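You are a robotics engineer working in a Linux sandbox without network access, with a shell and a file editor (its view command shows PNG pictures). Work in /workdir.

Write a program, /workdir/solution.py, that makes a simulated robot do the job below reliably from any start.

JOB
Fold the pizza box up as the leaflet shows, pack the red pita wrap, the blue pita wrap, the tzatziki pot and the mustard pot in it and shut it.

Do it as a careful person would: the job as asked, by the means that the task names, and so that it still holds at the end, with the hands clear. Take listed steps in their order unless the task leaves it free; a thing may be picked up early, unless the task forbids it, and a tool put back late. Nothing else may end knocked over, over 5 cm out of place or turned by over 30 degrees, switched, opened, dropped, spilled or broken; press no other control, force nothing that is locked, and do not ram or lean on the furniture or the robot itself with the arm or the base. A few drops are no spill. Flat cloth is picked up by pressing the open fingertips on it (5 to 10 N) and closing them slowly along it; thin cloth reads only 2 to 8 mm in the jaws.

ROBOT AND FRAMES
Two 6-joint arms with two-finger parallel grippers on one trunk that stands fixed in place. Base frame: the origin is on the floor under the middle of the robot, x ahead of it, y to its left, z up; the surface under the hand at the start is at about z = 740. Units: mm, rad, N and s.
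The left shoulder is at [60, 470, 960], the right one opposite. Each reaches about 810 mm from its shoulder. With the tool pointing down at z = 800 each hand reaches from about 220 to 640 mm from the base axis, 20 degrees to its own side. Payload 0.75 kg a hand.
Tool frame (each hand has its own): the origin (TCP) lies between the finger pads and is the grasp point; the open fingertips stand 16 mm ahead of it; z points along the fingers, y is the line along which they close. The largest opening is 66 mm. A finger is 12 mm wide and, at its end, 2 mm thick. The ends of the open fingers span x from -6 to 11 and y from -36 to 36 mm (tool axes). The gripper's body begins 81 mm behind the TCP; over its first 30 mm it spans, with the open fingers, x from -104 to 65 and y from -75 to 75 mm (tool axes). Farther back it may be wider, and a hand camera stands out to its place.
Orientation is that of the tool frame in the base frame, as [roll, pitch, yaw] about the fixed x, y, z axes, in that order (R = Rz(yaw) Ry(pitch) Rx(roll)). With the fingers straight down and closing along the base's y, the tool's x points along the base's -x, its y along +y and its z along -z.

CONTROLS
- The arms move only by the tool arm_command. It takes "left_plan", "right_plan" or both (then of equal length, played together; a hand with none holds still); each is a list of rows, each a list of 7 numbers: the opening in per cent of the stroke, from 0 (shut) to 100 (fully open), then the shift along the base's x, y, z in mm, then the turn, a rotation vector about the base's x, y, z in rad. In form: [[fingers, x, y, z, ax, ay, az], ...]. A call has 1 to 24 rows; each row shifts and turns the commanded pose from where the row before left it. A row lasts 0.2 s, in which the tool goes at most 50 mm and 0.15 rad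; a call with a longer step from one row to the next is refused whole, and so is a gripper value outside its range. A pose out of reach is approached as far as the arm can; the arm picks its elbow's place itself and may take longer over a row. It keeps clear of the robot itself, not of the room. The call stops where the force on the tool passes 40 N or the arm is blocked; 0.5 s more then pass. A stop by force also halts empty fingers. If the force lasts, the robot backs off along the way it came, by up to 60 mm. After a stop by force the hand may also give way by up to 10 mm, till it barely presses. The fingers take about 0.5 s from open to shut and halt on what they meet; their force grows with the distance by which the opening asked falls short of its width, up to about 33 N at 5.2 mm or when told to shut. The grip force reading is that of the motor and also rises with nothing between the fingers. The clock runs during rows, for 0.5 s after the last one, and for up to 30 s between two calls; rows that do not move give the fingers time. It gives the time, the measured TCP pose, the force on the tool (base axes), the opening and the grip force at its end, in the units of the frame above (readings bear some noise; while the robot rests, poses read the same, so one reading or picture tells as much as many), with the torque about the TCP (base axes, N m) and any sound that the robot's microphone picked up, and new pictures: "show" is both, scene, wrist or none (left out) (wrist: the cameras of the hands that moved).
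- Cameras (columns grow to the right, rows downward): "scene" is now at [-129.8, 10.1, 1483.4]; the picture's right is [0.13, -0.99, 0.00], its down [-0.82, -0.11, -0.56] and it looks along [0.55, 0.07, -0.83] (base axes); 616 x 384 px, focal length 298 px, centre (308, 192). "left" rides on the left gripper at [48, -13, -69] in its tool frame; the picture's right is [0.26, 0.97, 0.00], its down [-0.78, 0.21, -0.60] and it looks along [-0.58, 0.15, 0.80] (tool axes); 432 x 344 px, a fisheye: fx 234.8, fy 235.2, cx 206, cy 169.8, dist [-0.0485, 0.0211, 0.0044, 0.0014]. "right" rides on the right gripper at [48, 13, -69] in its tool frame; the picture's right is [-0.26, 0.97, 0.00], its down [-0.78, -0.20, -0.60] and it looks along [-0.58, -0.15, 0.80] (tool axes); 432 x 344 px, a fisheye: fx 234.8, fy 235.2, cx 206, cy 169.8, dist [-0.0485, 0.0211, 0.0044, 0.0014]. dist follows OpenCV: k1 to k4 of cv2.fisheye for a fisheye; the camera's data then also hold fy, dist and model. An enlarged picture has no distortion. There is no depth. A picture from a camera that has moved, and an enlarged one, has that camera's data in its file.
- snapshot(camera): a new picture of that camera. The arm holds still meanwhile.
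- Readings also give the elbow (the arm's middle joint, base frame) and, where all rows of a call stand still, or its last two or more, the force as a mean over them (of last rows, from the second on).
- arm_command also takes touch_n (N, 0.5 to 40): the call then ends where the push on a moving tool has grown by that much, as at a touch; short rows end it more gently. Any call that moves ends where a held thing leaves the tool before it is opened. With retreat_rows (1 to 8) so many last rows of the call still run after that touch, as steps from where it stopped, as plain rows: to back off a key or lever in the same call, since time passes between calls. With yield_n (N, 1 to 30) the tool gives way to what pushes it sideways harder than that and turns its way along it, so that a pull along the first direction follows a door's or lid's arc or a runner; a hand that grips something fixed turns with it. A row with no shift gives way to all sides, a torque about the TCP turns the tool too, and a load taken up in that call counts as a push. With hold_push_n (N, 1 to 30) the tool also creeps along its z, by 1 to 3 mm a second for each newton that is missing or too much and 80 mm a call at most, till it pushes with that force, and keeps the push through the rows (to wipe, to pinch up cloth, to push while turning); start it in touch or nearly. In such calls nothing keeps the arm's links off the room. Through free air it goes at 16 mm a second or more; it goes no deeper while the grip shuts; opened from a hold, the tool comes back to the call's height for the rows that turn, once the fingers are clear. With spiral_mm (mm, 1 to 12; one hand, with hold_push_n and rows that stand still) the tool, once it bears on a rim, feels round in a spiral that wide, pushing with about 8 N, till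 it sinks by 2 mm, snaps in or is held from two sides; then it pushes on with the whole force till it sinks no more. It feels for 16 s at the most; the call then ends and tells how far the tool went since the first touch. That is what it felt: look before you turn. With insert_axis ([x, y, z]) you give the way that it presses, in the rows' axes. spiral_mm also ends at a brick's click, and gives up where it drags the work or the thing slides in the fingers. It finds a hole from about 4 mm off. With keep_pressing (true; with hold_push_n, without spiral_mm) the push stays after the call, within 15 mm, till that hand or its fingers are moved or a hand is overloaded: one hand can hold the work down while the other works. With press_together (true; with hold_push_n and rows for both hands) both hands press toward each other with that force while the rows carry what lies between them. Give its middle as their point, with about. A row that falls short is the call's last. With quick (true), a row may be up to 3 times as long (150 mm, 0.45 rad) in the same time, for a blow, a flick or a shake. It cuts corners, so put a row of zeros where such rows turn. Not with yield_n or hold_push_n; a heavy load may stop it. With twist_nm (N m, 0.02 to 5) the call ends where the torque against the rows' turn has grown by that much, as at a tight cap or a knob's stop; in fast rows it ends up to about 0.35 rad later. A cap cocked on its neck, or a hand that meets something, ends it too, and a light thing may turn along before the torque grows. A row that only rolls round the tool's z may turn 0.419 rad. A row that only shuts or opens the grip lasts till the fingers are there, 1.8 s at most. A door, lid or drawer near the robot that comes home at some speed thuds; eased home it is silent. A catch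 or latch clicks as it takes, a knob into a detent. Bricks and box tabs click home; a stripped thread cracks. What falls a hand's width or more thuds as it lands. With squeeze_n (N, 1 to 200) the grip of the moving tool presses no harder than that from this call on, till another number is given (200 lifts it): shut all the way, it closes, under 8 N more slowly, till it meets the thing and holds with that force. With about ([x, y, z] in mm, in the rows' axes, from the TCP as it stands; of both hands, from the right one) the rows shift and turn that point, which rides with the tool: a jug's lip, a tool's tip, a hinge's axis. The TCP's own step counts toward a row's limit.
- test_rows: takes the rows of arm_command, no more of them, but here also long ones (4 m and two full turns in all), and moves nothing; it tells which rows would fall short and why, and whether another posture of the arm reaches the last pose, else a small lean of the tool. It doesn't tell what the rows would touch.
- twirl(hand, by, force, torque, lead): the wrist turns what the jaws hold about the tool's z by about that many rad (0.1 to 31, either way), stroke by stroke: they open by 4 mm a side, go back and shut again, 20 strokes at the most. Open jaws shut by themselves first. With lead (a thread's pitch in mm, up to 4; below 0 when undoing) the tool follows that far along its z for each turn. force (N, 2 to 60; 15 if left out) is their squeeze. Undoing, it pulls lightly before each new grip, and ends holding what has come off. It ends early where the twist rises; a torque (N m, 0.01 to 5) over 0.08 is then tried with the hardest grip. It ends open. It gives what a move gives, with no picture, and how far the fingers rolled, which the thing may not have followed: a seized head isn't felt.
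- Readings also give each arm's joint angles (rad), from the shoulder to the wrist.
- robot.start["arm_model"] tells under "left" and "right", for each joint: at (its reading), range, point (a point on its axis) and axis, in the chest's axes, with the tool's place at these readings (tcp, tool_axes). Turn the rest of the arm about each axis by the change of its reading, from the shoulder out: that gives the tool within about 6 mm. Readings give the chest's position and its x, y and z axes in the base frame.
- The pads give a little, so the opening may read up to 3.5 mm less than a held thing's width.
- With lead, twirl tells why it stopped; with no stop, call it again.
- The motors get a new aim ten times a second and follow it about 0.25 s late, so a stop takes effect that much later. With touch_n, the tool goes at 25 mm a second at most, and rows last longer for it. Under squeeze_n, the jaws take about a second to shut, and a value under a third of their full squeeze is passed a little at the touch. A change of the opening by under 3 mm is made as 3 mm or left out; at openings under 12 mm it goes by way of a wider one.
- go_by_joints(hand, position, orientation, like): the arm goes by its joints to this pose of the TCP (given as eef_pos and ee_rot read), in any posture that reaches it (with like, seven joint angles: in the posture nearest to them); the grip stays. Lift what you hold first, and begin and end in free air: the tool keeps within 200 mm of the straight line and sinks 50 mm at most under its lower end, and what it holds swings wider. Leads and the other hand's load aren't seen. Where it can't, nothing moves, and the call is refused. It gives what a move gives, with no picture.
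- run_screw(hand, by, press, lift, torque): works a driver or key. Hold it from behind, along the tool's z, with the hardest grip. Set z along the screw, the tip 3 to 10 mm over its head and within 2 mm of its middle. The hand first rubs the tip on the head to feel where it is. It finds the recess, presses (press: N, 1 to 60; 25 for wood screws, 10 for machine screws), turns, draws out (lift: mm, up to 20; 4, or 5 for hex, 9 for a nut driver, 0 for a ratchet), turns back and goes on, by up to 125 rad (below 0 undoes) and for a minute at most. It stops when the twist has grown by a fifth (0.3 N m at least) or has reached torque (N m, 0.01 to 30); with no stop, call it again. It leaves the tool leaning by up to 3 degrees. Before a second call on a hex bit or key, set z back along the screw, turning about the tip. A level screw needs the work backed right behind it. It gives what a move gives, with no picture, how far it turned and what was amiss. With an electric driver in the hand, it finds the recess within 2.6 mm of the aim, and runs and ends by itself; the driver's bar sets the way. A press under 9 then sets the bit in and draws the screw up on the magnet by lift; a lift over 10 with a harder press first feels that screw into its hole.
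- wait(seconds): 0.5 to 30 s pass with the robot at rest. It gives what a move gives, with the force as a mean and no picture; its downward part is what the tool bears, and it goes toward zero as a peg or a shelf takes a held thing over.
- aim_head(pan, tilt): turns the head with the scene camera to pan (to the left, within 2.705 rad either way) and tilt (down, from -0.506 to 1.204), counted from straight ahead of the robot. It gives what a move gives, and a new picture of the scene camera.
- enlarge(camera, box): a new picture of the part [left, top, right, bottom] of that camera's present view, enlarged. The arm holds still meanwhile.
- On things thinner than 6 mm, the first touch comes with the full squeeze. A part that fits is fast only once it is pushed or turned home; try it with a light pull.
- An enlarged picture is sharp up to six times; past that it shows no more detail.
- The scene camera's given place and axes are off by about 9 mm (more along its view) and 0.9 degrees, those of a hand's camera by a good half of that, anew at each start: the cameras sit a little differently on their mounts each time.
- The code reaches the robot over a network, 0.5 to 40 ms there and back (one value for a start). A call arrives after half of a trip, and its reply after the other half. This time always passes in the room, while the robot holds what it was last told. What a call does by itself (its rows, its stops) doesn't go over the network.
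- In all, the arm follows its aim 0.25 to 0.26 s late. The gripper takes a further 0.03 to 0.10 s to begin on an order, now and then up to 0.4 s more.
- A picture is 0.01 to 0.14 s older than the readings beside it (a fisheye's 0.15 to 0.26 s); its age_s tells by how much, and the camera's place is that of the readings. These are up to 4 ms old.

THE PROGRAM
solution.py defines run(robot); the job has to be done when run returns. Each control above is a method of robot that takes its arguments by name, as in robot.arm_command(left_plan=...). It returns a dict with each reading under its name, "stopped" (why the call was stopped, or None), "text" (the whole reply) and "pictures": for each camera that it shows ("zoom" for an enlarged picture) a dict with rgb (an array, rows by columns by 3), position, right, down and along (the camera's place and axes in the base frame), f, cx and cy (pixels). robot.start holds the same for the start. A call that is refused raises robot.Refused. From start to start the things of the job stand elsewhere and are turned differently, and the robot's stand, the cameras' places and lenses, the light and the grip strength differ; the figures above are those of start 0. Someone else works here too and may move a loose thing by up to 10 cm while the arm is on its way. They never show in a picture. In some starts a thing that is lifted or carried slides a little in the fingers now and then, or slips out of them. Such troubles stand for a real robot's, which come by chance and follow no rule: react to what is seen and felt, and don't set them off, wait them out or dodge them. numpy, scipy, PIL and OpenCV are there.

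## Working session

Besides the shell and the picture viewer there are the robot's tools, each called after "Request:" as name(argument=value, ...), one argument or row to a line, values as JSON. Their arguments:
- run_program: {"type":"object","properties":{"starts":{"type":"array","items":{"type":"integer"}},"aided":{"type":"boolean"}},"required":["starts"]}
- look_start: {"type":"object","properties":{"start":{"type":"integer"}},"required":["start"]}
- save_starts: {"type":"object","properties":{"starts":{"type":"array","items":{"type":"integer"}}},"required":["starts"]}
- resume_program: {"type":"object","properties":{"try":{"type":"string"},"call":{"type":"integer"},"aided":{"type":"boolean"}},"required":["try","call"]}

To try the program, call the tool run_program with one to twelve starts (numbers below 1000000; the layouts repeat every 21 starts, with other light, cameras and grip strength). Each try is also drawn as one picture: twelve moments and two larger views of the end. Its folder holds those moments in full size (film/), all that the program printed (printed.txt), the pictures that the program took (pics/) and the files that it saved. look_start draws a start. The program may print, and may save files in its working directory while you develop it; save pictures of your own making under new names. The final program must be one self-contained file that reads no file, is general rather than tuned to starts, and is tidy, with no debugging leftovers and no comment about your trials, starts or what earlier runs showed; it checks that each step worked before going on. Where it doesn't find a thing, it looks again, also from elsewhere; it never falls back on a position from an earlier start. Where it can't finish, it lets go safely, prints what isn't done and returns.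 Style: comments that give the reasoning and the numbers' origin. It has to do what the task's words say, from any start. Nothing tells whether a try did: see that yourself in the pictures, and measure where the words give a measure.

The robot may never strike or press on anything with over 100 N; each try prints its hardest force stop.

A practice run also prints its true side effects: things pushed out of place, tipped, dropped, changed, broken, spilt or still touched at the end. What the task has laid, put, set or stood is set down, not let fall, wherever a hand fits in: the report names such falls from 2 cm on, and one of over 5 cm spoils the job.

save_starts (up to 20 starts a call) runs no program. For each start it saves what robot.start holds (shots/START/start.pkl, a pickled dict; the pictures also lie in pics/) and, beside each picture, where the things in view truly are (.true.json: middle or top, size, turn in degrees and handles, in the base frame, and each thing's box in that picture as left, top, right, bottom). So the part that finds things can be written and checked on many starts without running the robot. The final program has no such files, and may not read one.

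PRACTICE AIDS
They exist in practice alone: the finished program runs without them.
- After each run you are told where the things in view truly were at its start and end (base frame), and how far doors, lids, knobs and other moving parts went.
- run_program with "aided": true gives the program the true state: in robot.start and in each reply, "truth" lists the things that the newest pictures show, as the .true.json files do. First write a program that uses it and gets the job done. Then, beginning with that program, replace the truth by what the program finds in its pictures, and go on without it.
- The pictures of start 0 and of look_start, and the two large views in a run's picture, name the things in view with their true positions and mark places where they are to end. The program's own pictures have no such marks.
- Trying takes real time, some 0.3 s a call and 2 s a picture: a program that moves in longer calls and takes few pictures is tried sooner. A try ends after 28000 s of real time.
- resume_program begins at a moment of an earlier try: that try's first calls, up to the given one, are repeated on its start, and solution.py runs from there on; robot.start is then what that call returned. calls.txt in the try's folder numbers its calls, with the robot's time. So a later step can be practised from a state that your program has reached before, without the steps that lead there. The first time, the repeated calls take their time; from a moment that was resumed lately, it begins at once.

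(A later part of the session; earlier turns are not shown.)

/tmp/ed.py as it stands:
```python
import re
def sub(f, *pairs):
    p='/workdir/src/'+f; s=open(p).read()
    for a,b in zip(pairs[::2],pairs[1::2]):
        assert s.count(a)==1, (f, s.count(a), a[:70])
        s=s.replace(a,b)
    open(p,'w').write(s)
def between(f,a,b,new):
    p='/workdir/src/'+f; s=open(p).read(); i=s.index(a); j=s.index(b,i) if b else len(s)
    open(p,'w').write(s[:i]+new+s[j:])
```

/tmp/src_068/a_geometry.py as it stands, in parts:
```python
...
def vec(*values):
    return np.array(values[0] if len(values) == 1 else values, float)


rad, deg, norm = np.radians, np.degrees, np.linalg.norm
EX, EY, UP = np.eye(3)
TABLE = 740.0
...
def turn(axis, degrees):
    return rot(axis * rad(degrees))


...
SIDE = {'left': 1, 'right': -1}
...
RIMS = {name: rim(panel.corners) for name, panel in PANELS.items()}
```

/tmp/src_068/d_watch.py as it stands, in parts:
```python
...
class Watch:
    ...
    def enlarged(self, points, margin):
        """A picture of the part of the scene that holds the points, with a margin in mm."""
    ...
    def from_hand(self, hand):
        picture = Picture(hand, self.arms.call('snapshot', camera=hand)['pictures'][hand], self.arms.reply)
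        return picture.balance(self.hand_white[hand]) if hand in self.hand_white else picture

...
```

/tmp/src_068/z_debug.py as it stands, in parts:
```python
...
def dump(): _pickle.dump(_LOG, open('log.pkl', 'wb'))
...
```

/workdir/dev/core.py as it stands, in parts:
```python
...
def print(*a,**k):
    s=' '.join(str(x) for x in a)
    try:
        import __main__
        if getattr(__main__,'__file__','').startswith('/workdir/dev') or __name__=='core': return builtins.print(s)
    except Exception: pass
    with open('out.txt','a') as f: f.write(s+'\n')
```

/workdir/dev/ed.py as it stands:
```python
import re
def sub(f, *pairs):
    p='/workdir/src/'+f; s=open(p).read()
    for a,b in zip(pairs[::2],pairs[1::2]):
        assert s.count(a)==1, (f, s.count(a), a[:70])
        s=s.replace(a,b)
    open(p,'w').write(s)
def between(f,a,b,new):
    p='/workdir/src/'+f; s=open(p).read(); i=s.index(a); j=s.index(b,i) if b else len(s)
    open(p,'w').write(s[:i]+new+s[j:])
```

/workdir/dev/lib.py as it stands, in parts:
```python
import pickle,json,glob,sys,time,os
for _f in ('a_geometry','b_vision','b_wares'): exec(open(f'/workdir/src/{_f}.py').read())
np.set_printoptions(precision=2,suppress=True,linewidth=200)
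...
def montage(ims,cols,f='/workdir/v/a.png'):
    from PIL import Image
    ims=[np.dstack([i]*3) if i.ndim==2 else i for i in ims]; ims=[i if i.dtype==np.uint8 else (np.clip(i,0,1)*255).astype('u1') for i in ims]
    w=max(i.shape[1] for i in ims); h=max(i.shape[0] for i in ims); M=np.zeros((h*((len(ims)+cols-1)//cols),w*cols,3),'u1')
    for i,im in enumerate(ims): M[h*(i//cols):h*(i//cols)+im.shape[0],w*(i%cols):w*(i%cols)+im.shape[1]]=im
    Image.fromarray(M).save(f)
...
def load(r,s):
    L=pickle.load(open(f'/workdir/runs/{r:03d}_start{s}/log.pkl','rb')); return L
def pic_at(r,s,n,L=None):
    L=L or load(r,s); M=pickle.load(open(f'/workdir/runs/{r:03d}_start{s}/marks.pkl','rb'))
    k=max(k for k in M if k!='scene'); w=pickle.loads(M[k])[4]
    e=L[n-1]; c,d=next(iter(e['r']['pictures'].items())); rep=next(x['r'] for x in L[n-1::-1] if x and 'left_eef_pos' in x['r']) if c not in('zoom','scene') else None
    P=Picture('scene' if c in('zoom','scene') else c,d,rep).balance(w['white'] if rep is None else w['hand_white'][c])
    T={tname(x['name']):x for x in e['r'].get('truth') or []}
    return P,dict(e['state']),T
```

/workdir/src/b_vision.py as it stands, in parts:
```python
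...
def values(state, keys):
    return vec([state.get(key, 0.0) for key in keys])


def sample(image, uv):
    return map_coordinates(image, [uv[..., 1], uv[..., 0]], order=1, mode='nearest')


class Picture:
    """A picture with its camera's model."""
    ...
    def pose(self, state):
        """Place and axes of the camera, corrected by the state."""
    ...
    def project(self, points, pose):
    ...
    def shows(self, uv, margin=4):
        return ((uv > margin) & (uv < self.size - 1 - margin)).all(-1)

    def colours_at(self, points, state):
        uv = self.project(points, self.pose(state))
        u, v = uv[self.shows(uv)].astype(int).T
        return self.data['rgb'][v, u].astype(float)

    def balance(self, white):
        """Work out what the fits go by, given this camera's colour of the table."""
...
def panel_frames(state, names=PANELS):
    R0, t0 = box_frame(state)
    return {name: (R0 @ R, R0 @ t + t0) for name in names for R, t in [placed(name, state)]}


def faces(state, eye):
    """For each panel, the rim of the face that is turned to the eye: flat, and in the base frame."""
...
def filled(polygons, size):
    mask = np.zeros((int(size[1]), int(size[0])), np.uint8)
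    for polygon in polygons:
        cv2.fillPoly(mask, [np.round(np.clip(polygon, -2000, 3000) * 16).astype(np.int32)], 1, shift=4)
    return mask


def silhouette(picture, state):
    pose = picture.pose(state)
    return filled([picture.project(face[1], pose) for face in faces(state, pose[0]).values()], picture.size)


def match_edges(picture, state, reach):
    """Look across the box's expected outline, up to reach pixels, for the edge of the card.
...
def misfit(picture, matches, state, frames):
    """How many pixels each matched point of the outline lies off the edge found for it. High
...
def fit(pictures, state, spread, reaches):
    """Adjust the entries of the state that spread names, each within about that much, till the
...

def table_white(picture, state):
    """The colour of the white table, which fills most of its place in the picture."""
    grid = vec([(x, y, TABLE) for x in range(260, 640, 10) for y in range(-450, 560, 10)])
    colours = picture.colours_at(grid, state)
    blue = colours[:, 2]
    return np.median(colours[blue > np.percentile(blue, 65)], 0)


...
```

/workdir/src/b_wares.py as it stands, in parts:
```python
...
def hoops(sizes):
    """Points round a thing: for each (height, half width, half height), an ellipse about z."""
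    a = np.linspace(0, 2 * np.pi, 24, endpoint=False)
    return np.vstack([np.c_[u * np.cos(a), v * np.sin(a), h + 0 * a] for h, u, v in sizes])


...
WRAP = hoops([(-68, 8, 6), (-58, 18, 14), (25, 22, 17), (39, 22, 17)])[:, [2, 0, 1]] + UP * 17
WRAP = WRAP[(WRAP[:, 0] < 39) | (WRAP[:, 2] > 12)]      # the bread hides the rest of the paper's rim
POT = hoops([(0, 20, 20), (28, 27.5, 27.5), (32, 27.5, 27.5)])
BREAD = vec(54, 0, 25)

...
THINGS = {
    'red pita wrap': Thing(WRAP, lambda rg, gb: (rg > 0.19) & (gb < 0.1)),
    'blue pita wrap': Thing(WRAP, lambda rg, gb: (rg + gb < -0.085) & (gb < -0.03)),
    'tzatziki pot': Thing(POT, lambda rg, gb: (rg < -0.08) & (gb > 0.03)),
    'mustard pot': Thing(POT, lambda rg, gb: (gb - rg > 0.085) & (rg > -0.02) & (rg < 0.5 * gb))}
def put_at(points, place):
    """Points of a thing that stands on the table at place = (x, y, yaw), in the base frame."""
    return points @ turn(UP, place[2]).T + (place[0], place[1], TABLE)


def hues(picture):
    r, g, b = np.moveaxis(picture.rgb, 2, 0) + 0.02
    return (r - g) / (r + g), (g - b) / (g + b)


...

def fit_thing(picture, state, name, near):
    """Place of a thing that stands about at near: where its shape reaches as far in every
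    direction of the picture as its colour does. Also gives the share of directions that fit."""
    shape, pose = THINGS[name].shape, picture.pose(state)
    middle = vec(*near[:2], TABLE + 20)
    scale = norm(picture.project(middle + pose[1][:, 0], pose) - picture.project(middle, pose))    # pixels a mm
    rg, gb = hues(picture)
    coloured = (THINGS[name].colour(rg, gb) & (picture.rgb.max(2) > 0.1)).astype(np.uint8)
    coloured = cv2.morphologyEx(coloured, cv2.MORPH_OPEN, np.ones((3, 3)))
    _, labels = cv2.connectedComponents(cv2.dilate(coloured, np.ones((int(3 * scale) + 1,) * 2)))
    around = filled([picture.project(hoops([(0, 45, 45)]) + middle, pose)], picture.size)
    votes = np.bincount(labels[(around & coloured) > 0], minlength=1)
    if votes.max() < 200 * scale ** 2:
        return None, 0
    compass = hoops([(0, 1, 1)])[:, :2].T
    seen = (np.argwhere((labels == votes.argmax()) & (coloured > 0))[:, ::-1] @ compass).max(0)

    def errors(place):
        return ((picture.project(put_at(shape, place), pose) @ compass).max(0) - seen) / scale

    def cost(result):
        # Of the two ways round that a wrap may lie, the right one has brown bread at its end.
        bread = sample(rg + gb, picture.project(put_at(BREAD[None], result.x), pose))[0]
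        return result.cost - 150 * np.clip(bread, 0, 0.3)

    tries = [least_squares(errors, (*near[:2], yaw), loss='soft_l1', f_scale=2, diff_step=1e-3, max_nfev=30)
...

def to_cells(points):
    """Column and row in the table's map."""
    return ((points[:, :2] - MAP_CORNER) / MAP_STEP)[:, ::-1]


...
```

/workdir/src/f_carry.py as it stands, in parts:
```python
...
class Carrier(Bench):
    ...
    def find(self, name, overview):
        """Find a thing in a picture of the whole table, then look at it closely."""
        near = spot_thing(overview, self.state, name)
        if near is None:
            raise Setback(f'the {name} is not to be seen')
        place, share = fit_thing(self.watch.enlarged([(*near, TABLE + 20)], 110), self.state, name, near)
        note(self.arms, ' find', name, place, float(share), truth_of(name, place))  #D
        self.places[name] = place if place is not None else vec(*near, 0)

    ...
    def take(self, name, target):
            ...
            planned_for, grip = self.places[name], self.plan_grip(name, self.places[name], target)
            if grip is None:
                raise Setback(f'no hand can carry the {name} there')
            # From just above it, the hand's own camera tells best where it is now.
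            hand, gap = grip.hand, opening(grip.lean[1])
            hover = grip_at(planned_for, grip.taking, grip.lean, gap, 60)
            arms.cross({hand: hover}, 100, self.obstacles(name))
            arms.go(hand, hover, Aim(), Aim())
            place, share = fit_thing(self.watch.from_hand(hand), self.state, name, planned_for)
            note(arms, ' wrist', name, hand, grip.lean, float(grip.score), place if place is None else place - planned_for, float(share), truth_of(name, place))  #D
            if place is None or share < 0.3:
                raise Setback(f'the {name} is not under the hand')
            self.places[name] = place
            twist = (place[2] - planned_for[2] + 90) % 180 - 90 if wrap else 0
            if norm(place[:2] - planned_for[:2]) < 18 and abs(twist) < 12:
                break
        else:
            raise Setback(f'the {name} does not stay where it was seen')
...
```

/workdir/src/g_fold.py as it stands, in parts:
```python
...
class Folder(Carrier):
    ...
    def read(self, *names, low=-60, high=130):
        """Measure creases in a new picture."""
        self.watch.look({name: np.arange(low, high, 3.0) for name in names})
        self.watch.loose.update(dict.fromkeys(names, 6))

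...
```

```bash
cd /workdir && cat > /tmp/w.py <<'E'
exec(open('/workdir/dev/lib.py').read())
ims=[]
for s,n,name in ((15,629,'red pita wrap'),(15,102,'red pita wrap'),(2,777,'blue pita wrap'),(2,755,'red pita wrap'),(6,672,'red pita wrap'),(10,689,'blue pita wrap')):
    P,st,T=pic_at(74,s,n)
    im=P.data['rgb'].copy(); m=THINGS[name].colour(*hues(P))&(P.rgb.max(2)>0.1)
    cs,_=cv2.findContours(m.astype('u1'),cv2.RETR_LIST,cv2.CHAIN_APPROX_NONE); cv2.drawContours(im,cs,-1,(0,255,0),1)
    ims.append(im)
montage(ims,3)
E
python3 /tmp/w.py
```

```text
(no output)
```

View /workdir/v/a.png

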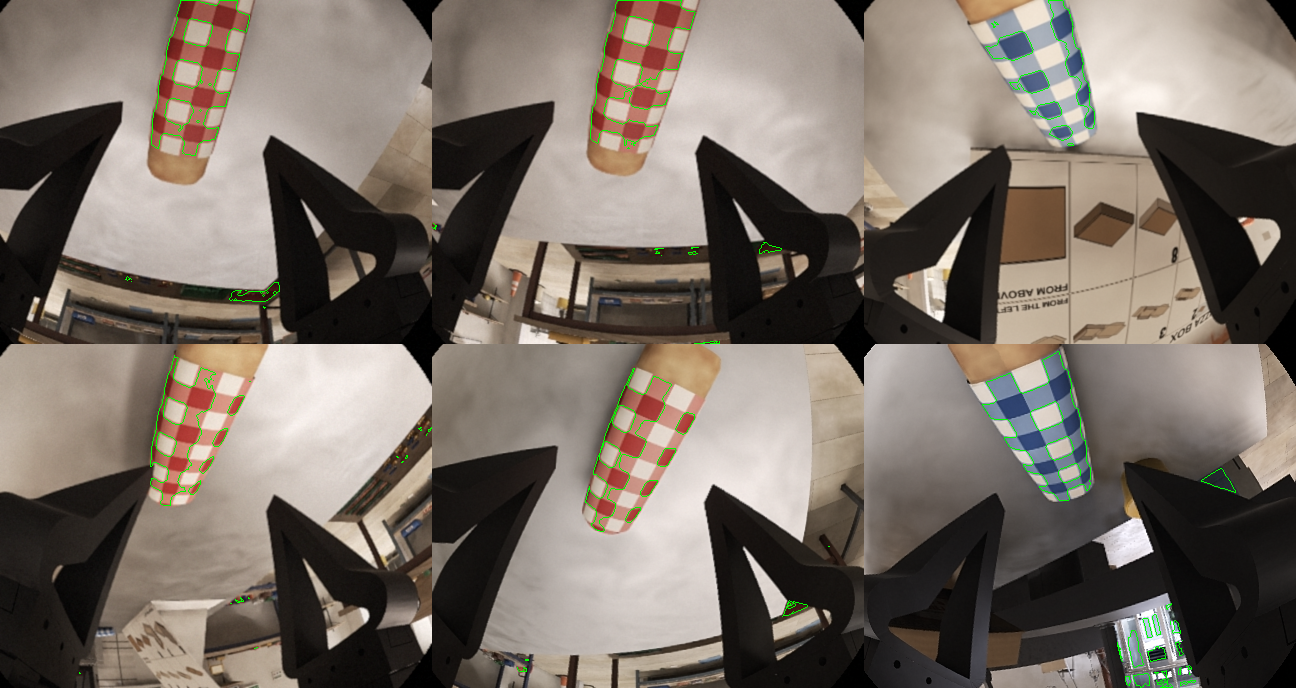

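```bash
cd /workdir && cat > /tmp/w2.py <<'E'
exec(open('/workdir/dev/lib.py').read())
import re
# collect all wrist pictures of things from several runs
items=[]
for d in sorted(glob.glob('/workdir/runs/0[67]*_start*')):
    if not os.path.exists(d+'/out.txt') or not os.path.exists(d+'/marks.pkl') or not os.path.exists(d+'/log.pkl'): continue
    r,s=map(int,re.findall(r'(\d+)_start(\d+)',d)[0]); L=None
    for line in open(d+'/out.txt'):
        m=re.match(r'#(\d+) \S+\s+(wrist|find) (red pita wrap|blue pita wrap|tzatziki pot|mustard pot)',line)
        if not m or 'err' not in line: continue
        L=L or load(r,s); n=int(m[1]); name=m[3]
        try: P,st,T=pic_at(r,s,n,L)
        except Exception as e: continue
        t=T.get(name) or next((x for e in L[n-1::-1] if e for x in e['r'].get('truth') or [] if x['name']==name),None)
        if t is None or t['tilt']>10: continue
        for k in ('brown','card','hidden','dashes'): delattr(P,k)
        P.rgb=P.rgb.astype(np.float16)
        items.append((r,s,n,m[2],name,vars(P),st,t))
pickle.dump(items,open('/tmp/things.pkl','wb')); print(len(items), sum(i[3]=='wrist' for i in items))
E
python3 /tmp/w2.py; cat > /tmp/w3.py <<'E'
exec(open('/workdir/dev/lib.py').read())
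items=pickle.load(open('/tmp/things.pkl','rb')); seen=set()
def mk(v): P=Picture.__new__(Picture); vars(P).update(v); P.rgb=P.rgb.astype(np.float32); return P
for r,s,n,kind,name,v,st,t in items:
    if kind!='wrist' or 'wrap' not in name or (r,s,name) in seen: continue
    seen.add((r,s,name)); P=mk(v); rg,gb=hues(P); pose=P.pose(st)
    place=(*t['centre'][:2],t['yaw']+90)
    hull=lambda pts: filled([cv2.convexHull(P.project(pts,pose).astype('f4'))[:,0]],P.size)>0
    inner=hull(put_at(vec([(x,y,25) for x in(-30,30) for y in(-10,10)]),place))
    ring=hull(put_at(hoops([(0,100,70)]),place))&~hull(put_at(hoops([(0,85,40),(34,85,40)]),place))&(P.rgb.mean(2)>.25)
    f=rg if 'red' in name else -(rg+gb)
    print(r,s,name[:3],'paper',np.percentile(f[inner],[10,35,50,65,90]),'ring',np.percentile(f[ring],[2,50,98]),'rg,gb',vec(np.median(rg[ring]),np.median(gb[ring])))
E
python3 /tmp/w3.py
```

```text
698 115
62 18 blu paper [-0.04  0.12  0.13  0.13  0.37] ring [-0.09 -0.03  0.  ] rg,gb [0.01 0.01]
66 0 red paper [0.05 0.25 0.26 0.33 0.47] ring [0.01 0.01 0.06] rg,gb [0.01 0.02]
66 0 blu paper [-0.03  0.09  0.13  0.14  0.38] ring [-0.08 -0.04 -0.03] rg,gb [0.02 0.02]
67 0 red paper [0.04 0.23 0.25 0.26 0.45] ring [0.01 0.02 0.04] rg,gb [0.02 0.02]
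67 0 blu paper [-0.03  0.09  0.12  0.13  0.3 ] ring [-0.04 -0.02  0.  ] rg,gb [0.01 0.01]
68 1 red paper [0.01 0.18 0.21 0.23 0.47] ring [0.   0.01 0.11] rg,gb [0.01 0.01]
68 11 red paper [0.03 0.21 0.24 0.29 0.43] ring [0.   0.01 0.03] rg,gb [0.01 0.01]
68 11 blu paper [-0.02  0.09  0.12  0.13  0.32] ring [-0.06 -0.04 -0.  ] rg,gb [0.02 0.02]
68 15 red paper [0.   0.15 0.19 0.22 0.39] ring [-0.01  0.    0.02] rg,gb [0.   0.01]
68 16 blu paper [-0.05  0.08  0.09  0.1   0.28] ring [-0.07 -0.05 -0.02] rg,gb [0.03 0.02]
68 16 red paper [0.03 0.23 0.24 0.27 0.47] ring [0.02 0.03 0.05] rg,gb [0.03 0.02]
68 18 blu paper [-0.03  0.12  0.13  0.14  0.38] ring [-0.09 -0.03  0.  ] rg,gb [0.01 0.01]
68 19 red paper [0.03 0.21 0.23 0.29 0.43] ring [0.   0.01 0.01] rg,gb [0.01 0.01]
68 19 blu paper [-0.02  0.15  0.16  0.22  0.41] ring [-0.04 -0.04 -0.02] rg,gb [0.01 0.02]
68 20 red paper [0.01 0.18 0.2  0.21 0.41] ring [-0.01  0.01  0.02] rg,gb [0.01 0.  ]
68 20 blu paper [-0.03  0.13  0.13  0.15  0.39] ring [-0.06 -0.05 -0.03] rg,gb [0.02 0.02]
68 5 red paper [0.01 0.18 0.21 0.23 0.47] ring [-0.01  0.02  0.03] rg,gb [0.02 0.02]
68 7 blu paper [-0.04  0.08  0.11  0.12  0.32] ring [-0.04 -0.03 -0.01] rg,gb [0.01 0.02]
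70 16 red paper [0.03 0.24 0.25 0.28 0.47] ring [0.02 0.03 0.05] rg,gb [0.03 0.02]
70 16 blu paper [-0.05  0.09  0.1   0.12  0.35] ring [-0.08 -0.07 -0.02] rg,gb [0.03 0.03]
74 1 red paper [0.01 0.19 0.21 0.23 0.47] ring [0.   0.01 0.1 ] rg,gb [0.01 0.01]
74 1 blu paper [-0.04  0.13  0.14  0.18  0.39] ring [-0.07 -0.04 -0.03] rg,gb [0.02 0.03]
74 10 red paper [0.   0.18 0.19 0.23 0.41] ring [-0.    0.    0.01] rg,gb [0.   0.01]
74 10 blu paper [-0.04  0.14  0.14  0.15  0.4 ] ring [-0.08 -0.04 -0.02] rg,gb [0.02 0.02]
74 11 red paper [0.03 0.22 0.24 0.28 0.43] ring [0.   0.01 0.03] rg,gb [0.01 0.01]
74 11 blu paper [-0.03  0.09  0.12  0.13  0.32] ring [-0.06 -0.04 -0.01] rg,gb [0.02 0.03]
74 15 red paper [0.   0.15 0.19 0.22 0.39] ring [-0.01  0.    0.02] rg,gb [0.   0.01]
74 19 red paper [0.03 0.22 0.23 0.29 0.43] ring [0.   0.01 0.01] rg,gb [0.01 0.01]
74 19 blu paper [-0.02  0.15  0.15  0.22  0.41] ring [-0.04 -0.04 -0.02] rg,gb [0.01 0.02]
74 2 red paper [0.04 0.19 0.21 0.26 0.47] ring [0.01 0.05 0.06] rg,gb [0.05 0.04]
74 2 blu paper [-0.04  0.04  0.06  0.07  0.24] ring [-0.08 -0.05 -0.01] rg,gb [0.03 0.02]
74 6 red paper [0.03 0.16 0.19 0.25 0.46] ring [0.02 0.03 0.03] rg,gb [0.03 0.02]
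74 6 blu paper [-0.06  0.09  0.1   0.11  0.36] ring [-0.09 -0.06 -0.04] rg,gb [0.03 0.03]
74 7 blu paper [-0.04  0.09  0.11  0.12  0.33] ring [-0.04 -0.03 -0.01] rg,gb [0.01 0.02]
74 7 red paper [0.01 0.2  0.24 0.25 0.48] ring [0.01 0.02 0.03] rg,gb [0.02 0.02]
```

```bash
cd /workdir && cp -r src /tmp/src_074 && cat > /tmp/w4.py <<'E'
exec(open('/workdir/dev/lib.py').read().replace('/workdir/src',sys.argv[1] if 'sys' in dir() else __import__('sys').argv[1]))
items=pickle.load(open('/tmp/things.pkl','rb')); seen={}
def mk(v): P=Picture.__new__(Picture); vars(P).update(v); P.rgb=P.rgb.astype(np.float32); return P
res={}
rng=np.random.default_rng(0)
for r,s,n,kind,name,v,st,t in items:
    key=(s,kind,name,round(t['centre'][0]/20),round(t['centre'][1]/20)); 
    if key in seen or kind not in sys.argv[2]: continue
    seen[key]=1; P=mk(v); near=vec(t['centre'][:2])+rng.normal(0,5,2)
    place,share=fit_thing(P,st,name,near)
    if place is None: print('none',r,s,n,kind,name); continue
    e=place[:2]-t['centre'][:2]; w='wrap' in name; d=(place[2]-t['yaw']-90+180)%360-180 if w else 0
    R=turn(UP,t['yaw']+90)[:2,:2]; el=e@R if w else e
    inbox=t['centre'][2]>758
    res.setdefault((kind,w,inbox),[]).append((*el,(d+90)%180-90,abs(d)>90,share))
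    if not inbox and (norm(e)>11 or share<.5 or abs((d+90)%180-90)>6): print('  ',r,s,n,kind,name[:4],el,round(d),round(share,2))
for k,v in res.items():
    v=vec(v); print(k,len(v),'mean',v.mean(0),'sd',v.std(0)[:3],'max',abs(v).max(0)[:3])
E
python3 /tmp/w4.py /tmp/src_074 "wrist find"
```

```text
   62 18 99 find red  [ -8.51 -10.44] 4 0.83
   62 18 100 find blue [-18.3   -4.89] -3 0.92
   62 18 102 find must [12.56  5.74] 0 1.0
   62 18 105 wrist blue [-11.87  -4.26] 0 0.75
   62 18 335 find blue [14.98 -5.16] 1 1.0
   68 19 96 find red  [-13.8   -4.94] -1 0.58
   68 20 195 find red  [-10.01 -13.36] -12 0.67
   68 6 96 find red  [1.23 3.58] 8 0.75
   74 15 629 wrist red  [-14.73   3.37] 179 0.88
   74 2 102 wrist tzat [-4.78 11.34] 0 1.0
   74 2 755 wrist red  [-10.13   2.64] 7 0.71
   74 2 777 wrist blue [-29.76 -12.99] -179 0.29
   74 6 672 wrist red  [-0.31  2.29] 0 0.46
('find', True, False) 40 mean [-1.85 -1.02  0.4   0.    0.92] sd [6.07 4.58 2.92] max [18.3  13.36 12.07]
('find', False, False) 53 mean [-0.88  1.63  0.    0.    0.96] sd [3.57 3.52 0.  ] max [12.56  9.41  0.  ]
('wrist', False, False) 34 mean [-0.11  0.92  0.    0.    1.  ] sd [3.55 3.65 0.  ] max [ 9.01 11.34  0.  ]
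('wrist', True, False) 31 mean [-1.32 -1.3   0.08  0.1   0.89] sd [7.74 4.24 1.7 ] max [29.76 12.99  7.32]
('find', True, True) 19 mean [-2.24  1.04 -0.11  0.11  0.94] sd [7.43 5.47 2.45] max [21.85 12.22  6.27]
('find', False, True) 16 mean [5.09 0.16 0.   0.   0.94] sd [3.46 2.85 0.  ] max [10.72  4.12  0.  ]
```

```bash
cd /workdir && python3 - <<'E'
exec(open('/workdir/dev/ed.py').read())
sub('b_wares.py','''    rg, gb = hues(picture)
    coloured = (THINGS[name].colour(rg, gb) & (picture.rgb.max(2) > 0.1)).astype(np.uint8)
''','''    if picture.camera in SIDE:
        # The hand's shadow tints all below it, so the table close by is taken as white.
        picture.balance(np.percentile(picture.colours_at(hoops([(-20, 45, 45), (-20, 85, 85)]) + middle, state), 60, axis=0))
    # Where nothing else is near, paler shades of its colour may count too.
    rg, gb = GAIN * vec(hues(picture))
    coloured = (THINGS[name].colour(rg, gb) & (picture.rgb.max(2) > 0.1)).astype(np.uint8)
''','''        return ((picture.project(put_at(shape, place), pose) @ compass).max(0) - seen) / scale
''','''        uv = np.clip(picture.project(put_at(shape, place), pose), 0, picture.size - 1)
        return ((uv @ compass).max(0) - seen) / scale
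''','''        bread = sample(rg + gb, picture.project(put_at(BREAD[None], result.x), pose))[0]
        return result.cost - 150 * np.clip(bread, 0, 0.3)
''','''        uv = picture.project(put_at(BREAD, result.x), pose)
        return result.cost - 200 * ((np.clip(sample(gb, uv), 0, 0.2) - 0.1) * picture.shows(uv)).mean()
''','BREAD = vec(54, 0, 25)','BREAD = vec([(x, y, 25) for x in (48, 56) for y in (-6, 6)])\nGAIN = 1.4')
E
python3 /tmp/w4.py /workdir/src "wrist find"
```

```text
   62 18 99 find red  [ -9.54 -14.54] 0 0.96
   62 18 100 find blue [-18.13  -4.84] -3 0.92
   62 18 102 find must [12.8   5.69] 0 1.0
   62 18 105 wrist blue [-11.7   -4.25] 0 0.75
   62 18 335 find blue [14.95 -5.07] 1 1.0
none 68 16 910 wrist red pita wrap
   68 16 935 wrist blue [-15.15  -3.08] 178 0.96
   68 19 96 find red  [-13.95  -5.03] -1 0.58
   68 5 763 wrist red  [0.92 3.96] 9 0.21
   74 2 102 wrist tzat [-6.49 13.62] 0 1.0
   74 2 755 wrist red  [40.47 24.07] -165 0.17
   74 6 672 wrist red  [65.83 20.16] -158 0.17
('find', True, False) 40 mean [-1.76 -1.17  0.39  0.    0.91] sd [6.14 4.46 1.65] max [18.13 14.54  5.14]
('find', False, False) 53 mean [-0.91  1.77  0.    0.    0.96] sd [3.68 3.2  0.  ] max [12.8   8.75  0.  ]
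('wrist', False, False) 34 mean [-0.16  0.97  0.    0.    1.  ] sd [3.64 3.87 0.  ] max [ 8.91 13.62  0.  ]
('wrist', True, False) 30 mean [3.71 0.74 1.16 0.1  0.88] sd [14.35  6.88  5.05] max [65.83 24.07 21.86]
('find', True, True) 19 mean [ 0.11  0.02 -0.83  0.    0.95] sd [3.43 7.55 1.49] max [ 6.34 11.56  2.98]
('find', False, True) 16 mean [4.91 0.08 0.   0.   0.97] sd [3.44 2.85 0.  ] max [10.39  4.13  0.  ]
```

```bash
cd /workdir && cat > /tmp/w5.py <<'E'
exec(open('/workdir/dev/lib.py').read())
items=pickle.load(open('/tmp/things.pkl','rb'))
def mk(v): P=Picture.__new__(Picture); vars(P).update(v); P.rgb=P.rgb.astype(np.float32); return P
want=[tuple(map(int,a.split(':'))) for a in sys.argv[1:]]; ims=[]
for r,s,n,kind,name,v,st,t in items:
    if (r,s,n) not in want: continue
    P=mk(v); place,sh=fit_thing(P,st,name,vec(t['centre'][:2])); rg,gb=GAIN*vec(hues(P))
    im=P.data['rgb'].copy(); m=THINGS[name].colour(rg,gb)&(P.rgb.max(2)>0.1)
    cs,_=cv2.findContours(m.astype('u1'),cv2.RETR_LIST,cv2.CHAIN_APPROX_NONE); cv2.drawContours(im,cs,-1,(0,255,0),1)
    if place is not None: cv2.polylines(im,[cv2.convexHull(P.project(put_at(THINGS[name].shape,place),P.pose(st)).astype('i4'))],True,(0,0,255))
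    ims.append(im)
montage(ims,3)
E
python3 /tmp/w5.py 68:16:910 68:16:935 68:5:763 74:2:755 74:6:672 74:2:102
```

```text
(no output)
```

View /workdir/v/a.png

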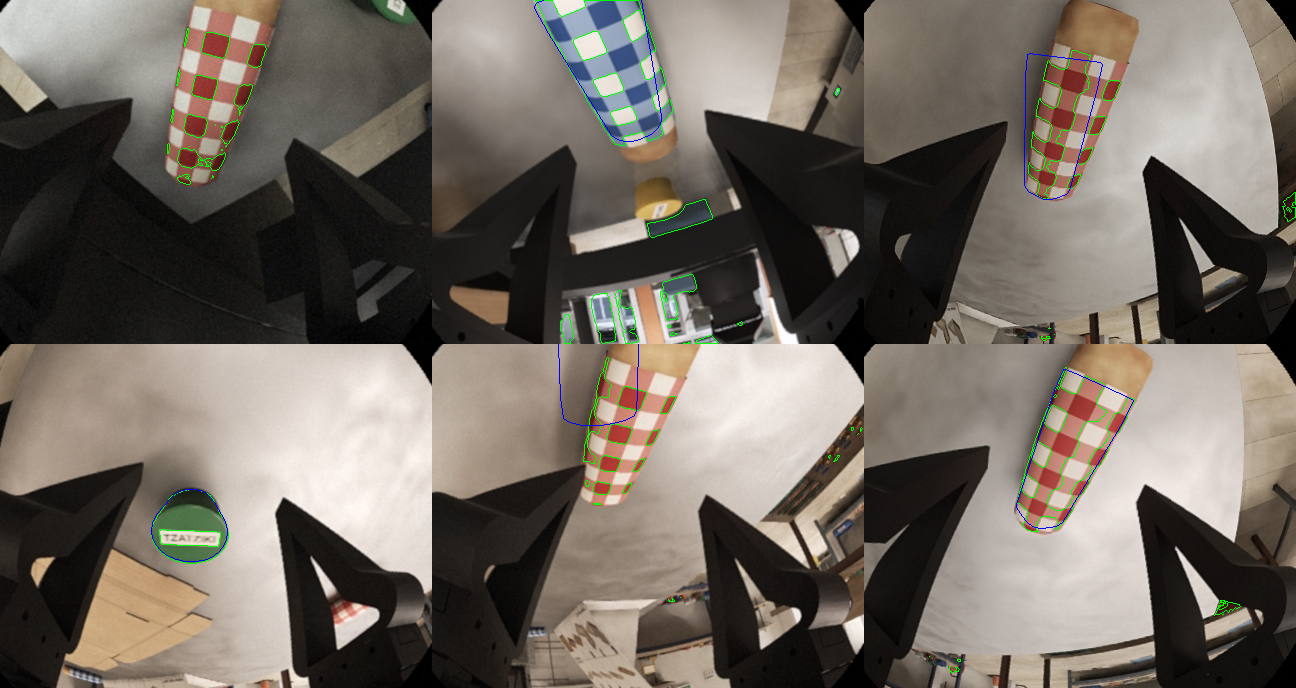

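```bash
cd /workdir && cat > /tmp/w6.py <<'E'
exec(open('/workdir/dev/lib.py').read())
items=pickle.load(open('/tmp/things.pkl','rb'))
def mk(v): P=Picture.__new__(Picture); vars(P).update(v); P.rgb=P.rgb.astype(np.float32); return P
for r,s,n,kind,name,v,st,t in items:
    if (r,s,n) in ((68,5,763),(74,2,755),(68,16,910),(74,6,672)):
        P=mk(v); near=vec(t['centre'][:2]); middle=vec(*near,TABLE+20)
        col=P.colours_at(hoops([(-20, 45, 45), (-20, 85, 85)]) + middle, st); w=np.percentile(col,60,axis=0)
        print(r,s,'old white',(P.data['rgb'][100,100]/P.rgb[100,100]),'new',w,len(col))
        row=P.data['rgb'][70,170:270:5]; print(row.tolist())
E
python3 /tmp/w6.py
```

```text
68 16 old white [246.18 258.67 259.24] new [145. 111. 100.] 42
[[166, 164, 159], [169, 163, 157], [166, 99, 89], [208, 181, 171], [222, 219, 207], [222, 212, 203], [192, 129, 114], [188, 121, 108], [186, 121, 108], [184, 120, 107], [195, 156, 143], [209, 208, 199], [210, 208, 198], [212, 207, 197], [204, 201, 189], [180, 145, 131], [161, 98, 87], [140, 83, 73], [110, 95, 85], [70, 65, 62]]
68 5 old white [194.39 189.11 181.36] new [166.4 134.6 119. ] 45
[[78, 72, 65], [64, 59, 53], [70, 49, 44], [118, 65, 55], [126, 70, 59], [141, 81, 68], [138, 69, 60], [110, 34, 29], [155, 85, 76], [156, 94, 82], [157, 95, 82], [184, 161, 146], [187, 180, 167], [186, 179, 165], [189, 183, 170], [192, 186, 174], [162, 108, 94], [171, 109, 96], [155, 101, 87], [165, 160, 153]]
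74 2 old white [251.14 250.   243.94] new [205.8 160.8 141.2] 38
[[209, 194, 177], [216, 201, 186], [227, 211, 196], [202, 130, 111], [203, 131, 112], [208, 139, 119], [212, 143, 124], [212, 161, 145], [236, 225, 213], [239, 226, 213], [242, 223, 209], [246, 215, 201], [214, 132, 116], [213, 154, 140], [210, 199, 191], [211, 200, 192], [219, 208, 202], [222, 212, 204], [226, 217, 210], [232, 224, 217]]
74 6 old white [239.44 240.38 241.44] new [198.6 189.4 180.8] 43
[[119, 112, 105], [90, 84, 78], [90, 65, 57], [179, 156, 138], [188, 175, 160], [200, 188, 174], [217, 199, 186], [181, 103, 92], [154, 54, 49], [160, 56, 52], [164, 61, 57], [163, 63, 57], [201, 140, 126], [201, 142, 128], [206, 147, 133], [206, 149, 136], [210, 146, 132], [173, 75, 67], [208, 133, 120], [213, 181, 171]]
```

```bash
cd /workdir && python3 - <<'E'
exec(open('/workdir/dev/ed.py').read())
sub('b_vision.py','''def table_white(picture, state):
    """The colour of the white table, which fills most of its place in the picture."""
    grid = vec([(x, y, TABLE) for x in range(260, 640, 10) for y in range(-450, 560, 10)])
    colours = picture.colours_at(grid, state)''','''def table_white(picture, state, middle=(450, 50), half=(190, 500)):
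    """The colour of the white table, which fills most of a rectangle on it."""
    grid = vec([(*(middle + half * vec(k)), TABLE) for k in product(np.linspace(-1, 1, 50), repeat=2)])
    colours = picture.colours_at(grid, state)''')
between('b_wares.py','def fit_thing(','def to_cells','''def fit_thing(picture, state, name, near, yaws):
    """Place of a thing that stands about at near, turned about as one of yaws: where its shape reaches
    as far in every direction of the picture as its colour does. Also gives the share of directions
    that fit."""
    shape, pose = THINGS[name].shape, picture.pose(state)
    middle = vec(*near, TABLE + 20)
    scale = norm(picture.project(middle + pose[1][:, 0], pose) - picture.project(middle, pose))    # pixels a mm
    # With nothing else near, paler shades of its colour may count too.
    rg, gb = GAIN * vec(hues(picture))
    coloured = (THINGS[name].colour(rg, gb) & (picture.rgb.max(2) > 0.1)).astype(np.uint8)
    coloured = cv2.morphologyEx(coloured, cv2.MORPH_OPEN, np.ones((3, 3)))
    _, labels = cv2.connectedComponents(cv2.dilate(coloured, np.ones((int(3 * scale) + 1,) * 2)))
    around = filled([picture.project(hoops([(0, 45, 45)]) + middle, pose)], picture.size)
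    votes = np.bincount(labels[(around & coloured) > 0], minlength=1)
    if votes.max() < 200 * scale ** 2:
        return None, 0
    compass = hoops([(0, 1, 1)])[:, :2].T
    seen = (np.argwhere((labels == votes.argmax()) & (coloured > 0))[:, ::-1] @ compass).max(0)

    def errors(place):
        uv = np.clip(picture.project(put_at(shape, place), pose), 0, picture.size - 1)
        return ((uv @ compass).max(0) - seen) / scale

    def cost(result):
        # Of the two ways round that a wrap may lie, the right one has brown bread at its end.
        bread = sample(gb, picture.project(put_at(BREAD, result.x), pose))
        return result.cost - 200 * np.clip(bread, 0, 0.2).mean()

    tries = [least_squares(errors, (*near, yaw), loss='soft_l1', f_scale=2, diff_step=1e-3, max_nfev=30)
             for yaw in (yaws if shape is WRAP else [15])]
    best = min(tries, key=cost)
    return best.x, (np.abs(best.fun) < 4).mean()


''')
sub('f_carry.py','''        place, share = fit_thing(self.watch.enlarged([(*near, TABLE + 20)], 110), self.state, name, near)
''','''        picture = self.watch.enlarged([(*near, TABLE + 20)], 110)
        place, share = fit_thing(picture, self.state, name, near, range(15, 360, 45))
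''','''            place, share = fit_thing(self.watch.from_hand(hand), self.state, name, planned_for)
''','''            picture = self.watch.from_hand(hand)
            picture.balance(table_white(picture, self.state, planned_for[:2], (100, 100)))
            place, share = fit_thing(picture, self.state, name, planned_for[:2], planned_for[2:] % 360 + 360)
''')
s=open('/tmp/w4.py').read()
s=s.replace("    place,share=fit_thing(P,st,name,near)\n","""    if kind=='wrist': P.balance(table_white(P,st,near,(100,100)))
    place,share=fit_thing(P,st,name,near,[(t['yaw']+90+rng.normal(0,8))%360+360] if kind=='wrist' else range(15,360,45))
""").replace("res={}","res={}; GAIN=float(sys.argv[3])")
open('/tmp/w4.py','w').write(s)
E
for g in 1.3 1.6; do python3 /tmp/w4.py /workdir/src "wrist find" $g | grep -v '62 18'; done
```

```text
   68 19 96 find red  [-13.33  -5.09] -1 0.58
   74 2 102 wrist tzat [-6.06 13.28] 0 1.0
   74 6 672 wrist red  [-0.55  2.23] 0 0.46
('find', True, False) 40 mean [-1.63 -1.01  0.39  0.    0.92] sd [5.97 4.35 1.59] max [18.21 13.23  5.14]
('find', False, False) 53 mean [-0.83  1.78  0.    0.    0.96] sd [3.63 3.27 0.  ] max [12.78  9.59  0.  ]
('wrist', False, False) 34 mean [-0.19  0.95  0.    0.    1.  ] sd [3.58 3.76 0.  ] max [ 8.87 13.28  0.  ]
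('wrist', True, False) 31 mean [ 0.51 -0.95 -0.33  0.    0.94] sd [3.74 3.67 0.73] max [11.78 10.14  2.14]
('find', True, True) 19 mean [ 0.05 -0.03 -1.02  0.    0.95] sd [3.43 7.04 1.4 ] max [ 6.32 11.57  2.87]
('find', False, True) 16 mean [4.96 0.1  0.   0.   0.96] sd [3.46 2.85 0.  ] max [10.46  4.13  0.  ]
   68 1 184 find red  [ -8.45 -10.02] 1 0.88
   68 19 96 find red  [-13.93  -5.06] -1 0.58
   68 2 96 find red  [  1.6  -11.62] 4 0.79
   74 12 95 find red  [-13.37  -5.95] 6 0.79
   74 2 102 wrist tzat [-6.09 13.36] 0 1.0
('find', True, False) 40 mean [-1.8  -1.4   0.53  0.    0.9 ] sd [6.61 5.27 2.08] max [18.03 17.02  6.15]
('find', False, False) 53 mean [-0.97  1.76  0.    0.    0.95] sd [3.66 3.19 0.  ] max [12.83  8.67  0.  ]
('wrist', False, False) 34 mean [-0.15  0.98  0.    0.    1.  ] sd [3.57 3.77 0.  ] max [ 8.9  13.36  0.  ]
('wrist', True, False) 31 mean [ 0.17 -1.21 -0.36  0.    0.95] sd [3.59 3.69 0.98] max [11.33 10.1   2.49]
('find', True, True) 19 mean [ 0.44 -0.64 -0.76  0.    0.91] sd [3.63 9.6  2.5 ] max [ 6.45 18.74  8.95]
('find', False, True) 16 mean [4.84 0.05 0.   0.   0.96] sd [3.46 2.83 0.  ] max [10.33  4.13  0.  ]
```

```bash
cd /workdir && python3 - <<'E'
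exec(open('/workdir/dev/ed.py').read())
sub('b_wares.py',"f_scale=2, diff_step=1e-3, max_nfev=30","f_scale=2, max_nfev=30","rg, gb = GAIN * vec(hues(picture))","rg, gb = (1.5 if picture.camera in SIDE else 1.2) * vec(hues(picture))","\nGAIN = 1.4","")
sub('f_carry.py',"planned_for[2:] % 360 + 360","planned_for[2:]")
E
python3 /tmp/w4.py /workdir/src "wrist find" 1 | grep -v '62 18'
cat > /tmp/q1.py <<'E'
exec(open('/workdir/dev/lib.py').read())
import re
items=[]
for s in (7,15,2,6,10,0,1,19,11,12):
    L=load(74,s); lines=[l for l in open(f'/workdir/runs/074_start{s}/out.txt') if ' look' in l]
    for i,l in enumerate(lines):
        n=int(l.split()[0][1:]); q=float(re.search(r'q=([\d.]+)',l)[1])
        if q>0.72 and i%6: continue
        P,st,T=pic_at(74,s,n,L)
        if n<len(L): st=dict(L[n]['state'])
        b=T.get('pizza box'); off=None
        if b and b['tilt']<5: off=max(norm(vec(st['x'],st['y'])-b['centre'][:2]), 3*abs(st['yaw']-b['yaw']%360+180))
        items.append((s,n,q,off,P.data,P.data['rgb'][100,100]/np.maximum(cv2.GaussianBlur(P.data['rgb'].astype('f4'),(0,0),.7)[100,100],1)*cv2.GaussianBlur(P.data['rgb'].astype('f4'),(0,0),.7)[100,100]/P.rgb[100,100]*0+cv2.GaussianBlur(P.data['rgb'].astype('f4'),(0,0),.7)[100,100]/P.rgb[100,100],st))
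pickle.dump(items,open('/tmp/looks.pkl','wb')); print(len(items))
print([(s,n,q) for s,n,q,off,*_ in items if q<.62 and (off is None or off<10)])
E
python3 /tmp/q1.py
```

```text
   68 19 96 find red  [-13.3   -5.08] -1 0.58
   74 2 102 wrist tzat [-6.12 13.31] 0 1.0
('find', True, False) 40 mean [-1.58 -1.09  0.28  0.    0.92] sd [5.84 4.39 1.59] max [18.21 12.73  5.94]
('find', False, False) 53 mean [-0.79  1.77  0.    0.    0.97] sd [3.6  3.34 0.  ] max [12.75  9.57  0.  ]
('wrist', False, False) 34 mean [-0.17  0.97  0.    0.    1.  ] sd [3.58 3.78 0.  ] max [ 8.89 13.31  0.  ]
('wrist', True, False) 31 mean [ 0.47 -1.12 -0.45  0.    0.95] sd [3.7  3.66 0.77] max [11.57 10.16  2.11]
('find', True, True) 19 mean [ 0.41  0.26 -0.96  0.    0.96] sd [3.59 6.26 1.11] max [ 6.18 11.73  2.54]
('find', False, True) 16 mean [5.02 0.12 0.   0.   0.96] sd [3.44 2.86 0.  ] max [10.49  4.12  0.  ]Traceback (most recent call last):
  File "/tmp/q1.py", line 7, in <module>
    n=int(l.split()[0][1:]); q=float(re.search(r'q=([\d.]+)',l)[1])
                                     ~~~~~~~~~~~~~~~~~~~~~~~~~~^^^
TypeError: 'NoneType' object is not subscriptable
```

```bash
cd /workdir && sed -i "s/if ' look' in l\]/if ' q=' in l and ' look' in l]/" /tmp/q1.py && python3 /tmp/q1.py && cat > /tmp/q2.py <<'E'
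exec(open('/workdir/dev/lib.py').read())
items=pickle.load(open('/tmp/looks.pkl','rb')); rng=np.random.default_rng(1)
def stats(P,st):
    pose=P.pose(st); mask=silhouette(P,st).astype('f4'); out=[]
    m,so=match_edges(P,st,3); res=misfit(P,m,st,panel_frames(st)); good=(np.abs(res)<1.5).sum()
    light=P.rgb.mean(2); A=[]
    for name,(flat,points,R) in faces(st,pose[0]).items():
        uv=P.project(points,pose); along=P.project(points+RIMS[name][1]@R.T,pose)-uv
        normal=np.c_[along[:,1],-along[:,0]]/(norm(along,axis=1)[:,None]+1e-9); normal*=np.sign((pose[0]-points[0])@R[:,2])
        keep=RIMS[name][2]&P.shows(uv)&(sample(P.hidden,uv)==0)&(sample(mask,uv+2.5*normal)==0)&(sample(mask,uv+5*normal)==0)
        uv,normal=uv[keep],normal[keep]
        A.append(np.c_[sample(light,uv+5*normal),sample(P.card,uv+5*normal),sample(light,uv-4*normal),sample(P.card,uv-4*normal)])
    A=np.vstack(A); lo,co,li,ci=A.T
    ev=(2*P.card-1)*(1-P.hidden); inner=cv2.erode(mask,np.ones((9,9)))>0; band=(cv2.dilate(mask,np.ones((41,41)))>0)&~(cv2.dilate(mask,np.ones((9,9)))>0)
    white_in=((P.card<.3)&(light>.45))[inner].mean() if inner.any() else 1
    return good/max(so,20), good/max((lo>.4).sum(),20), (((ci<.3)&(li>.4))|((co>.7)&(lo>.3))).mean(), white_in, ((P.card>.7)&(light>.3))[band].mean() if band.any() else 1
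R,W=[],[]
for s,n,q,off,data,white,st in items:
    if off is not None and off>10 or q<.45: continue
    P=Picture('scene',data).balance(white); sp={'x':8,'y':8,'yaw':2}
    a,_=fit([P],st,sp,(6,4,3,3)); R.append((s,n,*stats(P,a)))
    for k in range(2):
        d=rng.uniform(0,6.28) if k else rng.choice([0,1.57,3.14,4.71]); r=rng.uniform(20,90); b={**a,'x':a['x']+r*np.cos(d),'y':a['y']+r*np.sin(d),'yaw':a['yaw']+k*rng.normal(0,8)}
        b,_=fit([P],b,sp,(16,10,6,4,3,3)); e=max(norm(values(b,'xy')-values(a,'xy')),3*abs(b['yaw']-a['yaw']))
        if e>10: W.append((s,n,*stats(P,b),e))
R,W=vec(R),vec(W); pickle.dump((R,W),open('/tmp/RW.pkl','wb'))
for k,nm in enumerate(('q','q lit','contra','white in','card out')):
    print(nm,'right',np.percentile(R[:,2+k],[0,1,5,50,95,99,100]),'wrong',np.percentile(W[:,2+k],[0,1,5,50,95,99,100]))
print(len(R),len(W))
E
python3 /tmp/q2.py
```

```text
235
[(7, 739, 0.5), (7, 741, 0.51), (7, 763, 0.47), (7, 765, 0.56), (15, 663, 0.54), (15, 665, 0.58), (15, 677, 0.11), (15, 679, 0.37), (15, 687, 0.61), (15, 699, 0.21), (15, 701, 0.26), (15, 709, 0.52), (6, 679, 0.61), (6, 702, 0.5), (6, 704, 0.53), (6, 724, 0.51), (6, 726, 0.51), (6, 746, 0.53), (6, 748, 0.54), (6, 768, 0.51), (6, 770, 0.53), (10, 696, 0.56), (1, 644, 0.5), (1, 646, 0.47), (1, 664, 0.5), (1, 666, 0.47), (1, 684, 0.51), (1, 686, 0.47), (1, 704, 0.47), (1, 706, 0.48)]
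q right [0.25 0.44 0.5  0.78 1.   1.   1.  ] wrong [0.   0.   0.02 0.13 0.4  0.51 0.6 ]
q lit right [0.71 0.79 0.82 0.99 1.25 1.33 1.49] wrong [0.   0.   0.02 0.19 0.57 0.71 0.9 ]
contra right [0.   0.   0.   0.   0.07 0.23 0.28] wrong [0.07 0.19 0.31 0.61 0.88 0.95 0.96]
white in right [0.   0.   0.   0.   0.05 0.07 0.07] wrong [0.   0.01 0.03 0.12 0.26 0.31 0.35]
card out right [0.   0.   0.   0.   0.02 0.05 0.07] wrong [0.01 0.01 0.05 0.19 0.39 0.42 0.52]
222 382
```

```bash
cd /workdir && python3 - <<'E'
import pickle,numpy as np
np.set_printoptions(precision=2,suppress=True,linewidth=200)
R,W=pickle.load(open('/tmp/RW.pkl','rb'))
m=lambda A:A[:,5]+A[:,6]
print(np.percentile(m(R),[50,90,95,99,100]),np.percentile(m(W),[0,1,2,5,10]))
print(R[np.argsort(-m(R))[:8]]); print(W[np.argsort(-W[:,3])[:10]]); print(R[np.argsort(R[:,3])[:6]])
E
```

```text
[0.   0.04 0.06 0.07 0.07] [0.02 0.04 0.06 0.1  0.14]
[[ 10.   767.     0.74   1.34   0.03   0.07   0.  ]
 [ 15.   709.     0.54   0.8    0.14   0.     0.07]
 [ 19.   818.     0.9    1.31   0.     0.07   0.  ]
 [ 10.   744.     0.72   1.29   0.06   0.07   0.  ]
 [  7.   819.     0.78   1.25   0.     0.07   0.  ]
 [ 11.   729.     0.83   0.97   0.     0.07   0.  ]
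 [  0.   421.     0.7    0.81   0.19   0.06   0.  ]
 [ 11.   760.     0.62   0.93   0.     0.06   0.  ]]
[[  7.   819.     0.39   0.9    0.31   0.1    0.1   20.92]
 [  1.   686.     0.2    0.84   0.17   0.03   0.06  17.17]
 [  7.   664.     0.43   0.78   0.24   0.06   0.04  30.18]
 [  0.   451.     0.51   0.76   0.32   0.06   0.03  40.67]
 [ 11.   729.     0.44   0.7    0.41   0.08   0.05  12.21]
 [  7.   809.     0.29   0.7    0.3    0.06   0.01  83.93]
 [  6.   655.     0.35   0.7    0.32   0.05   0.04  31.34]
 [  1.   587.     0.6    0.69   0.34   0.12   0.17  76.74]
 [  1.   587.     0.49   0.69   0.39   0.1    0.07  40.99]
 [  7.   765.     0.27   0.68   0.39   0.11   0.08  47.48]]
[[  7.   763.     0.25   0.71   0.08   0.02   0.01]
 [  0.   447.     0.67   0.79   0.24   0.05   0.01]
 [  0.   425.     0.63   0.79   0.24   0.06   0.  ]
 [ 15.   663.     0.53   0.8    0.11   0.     0.05]
 [  0.   418.     0.69   0.8    0.19   0.06   0.  ]
 [ 15.   709.     0.54   0.8    0.14   0.     0.07]]
```

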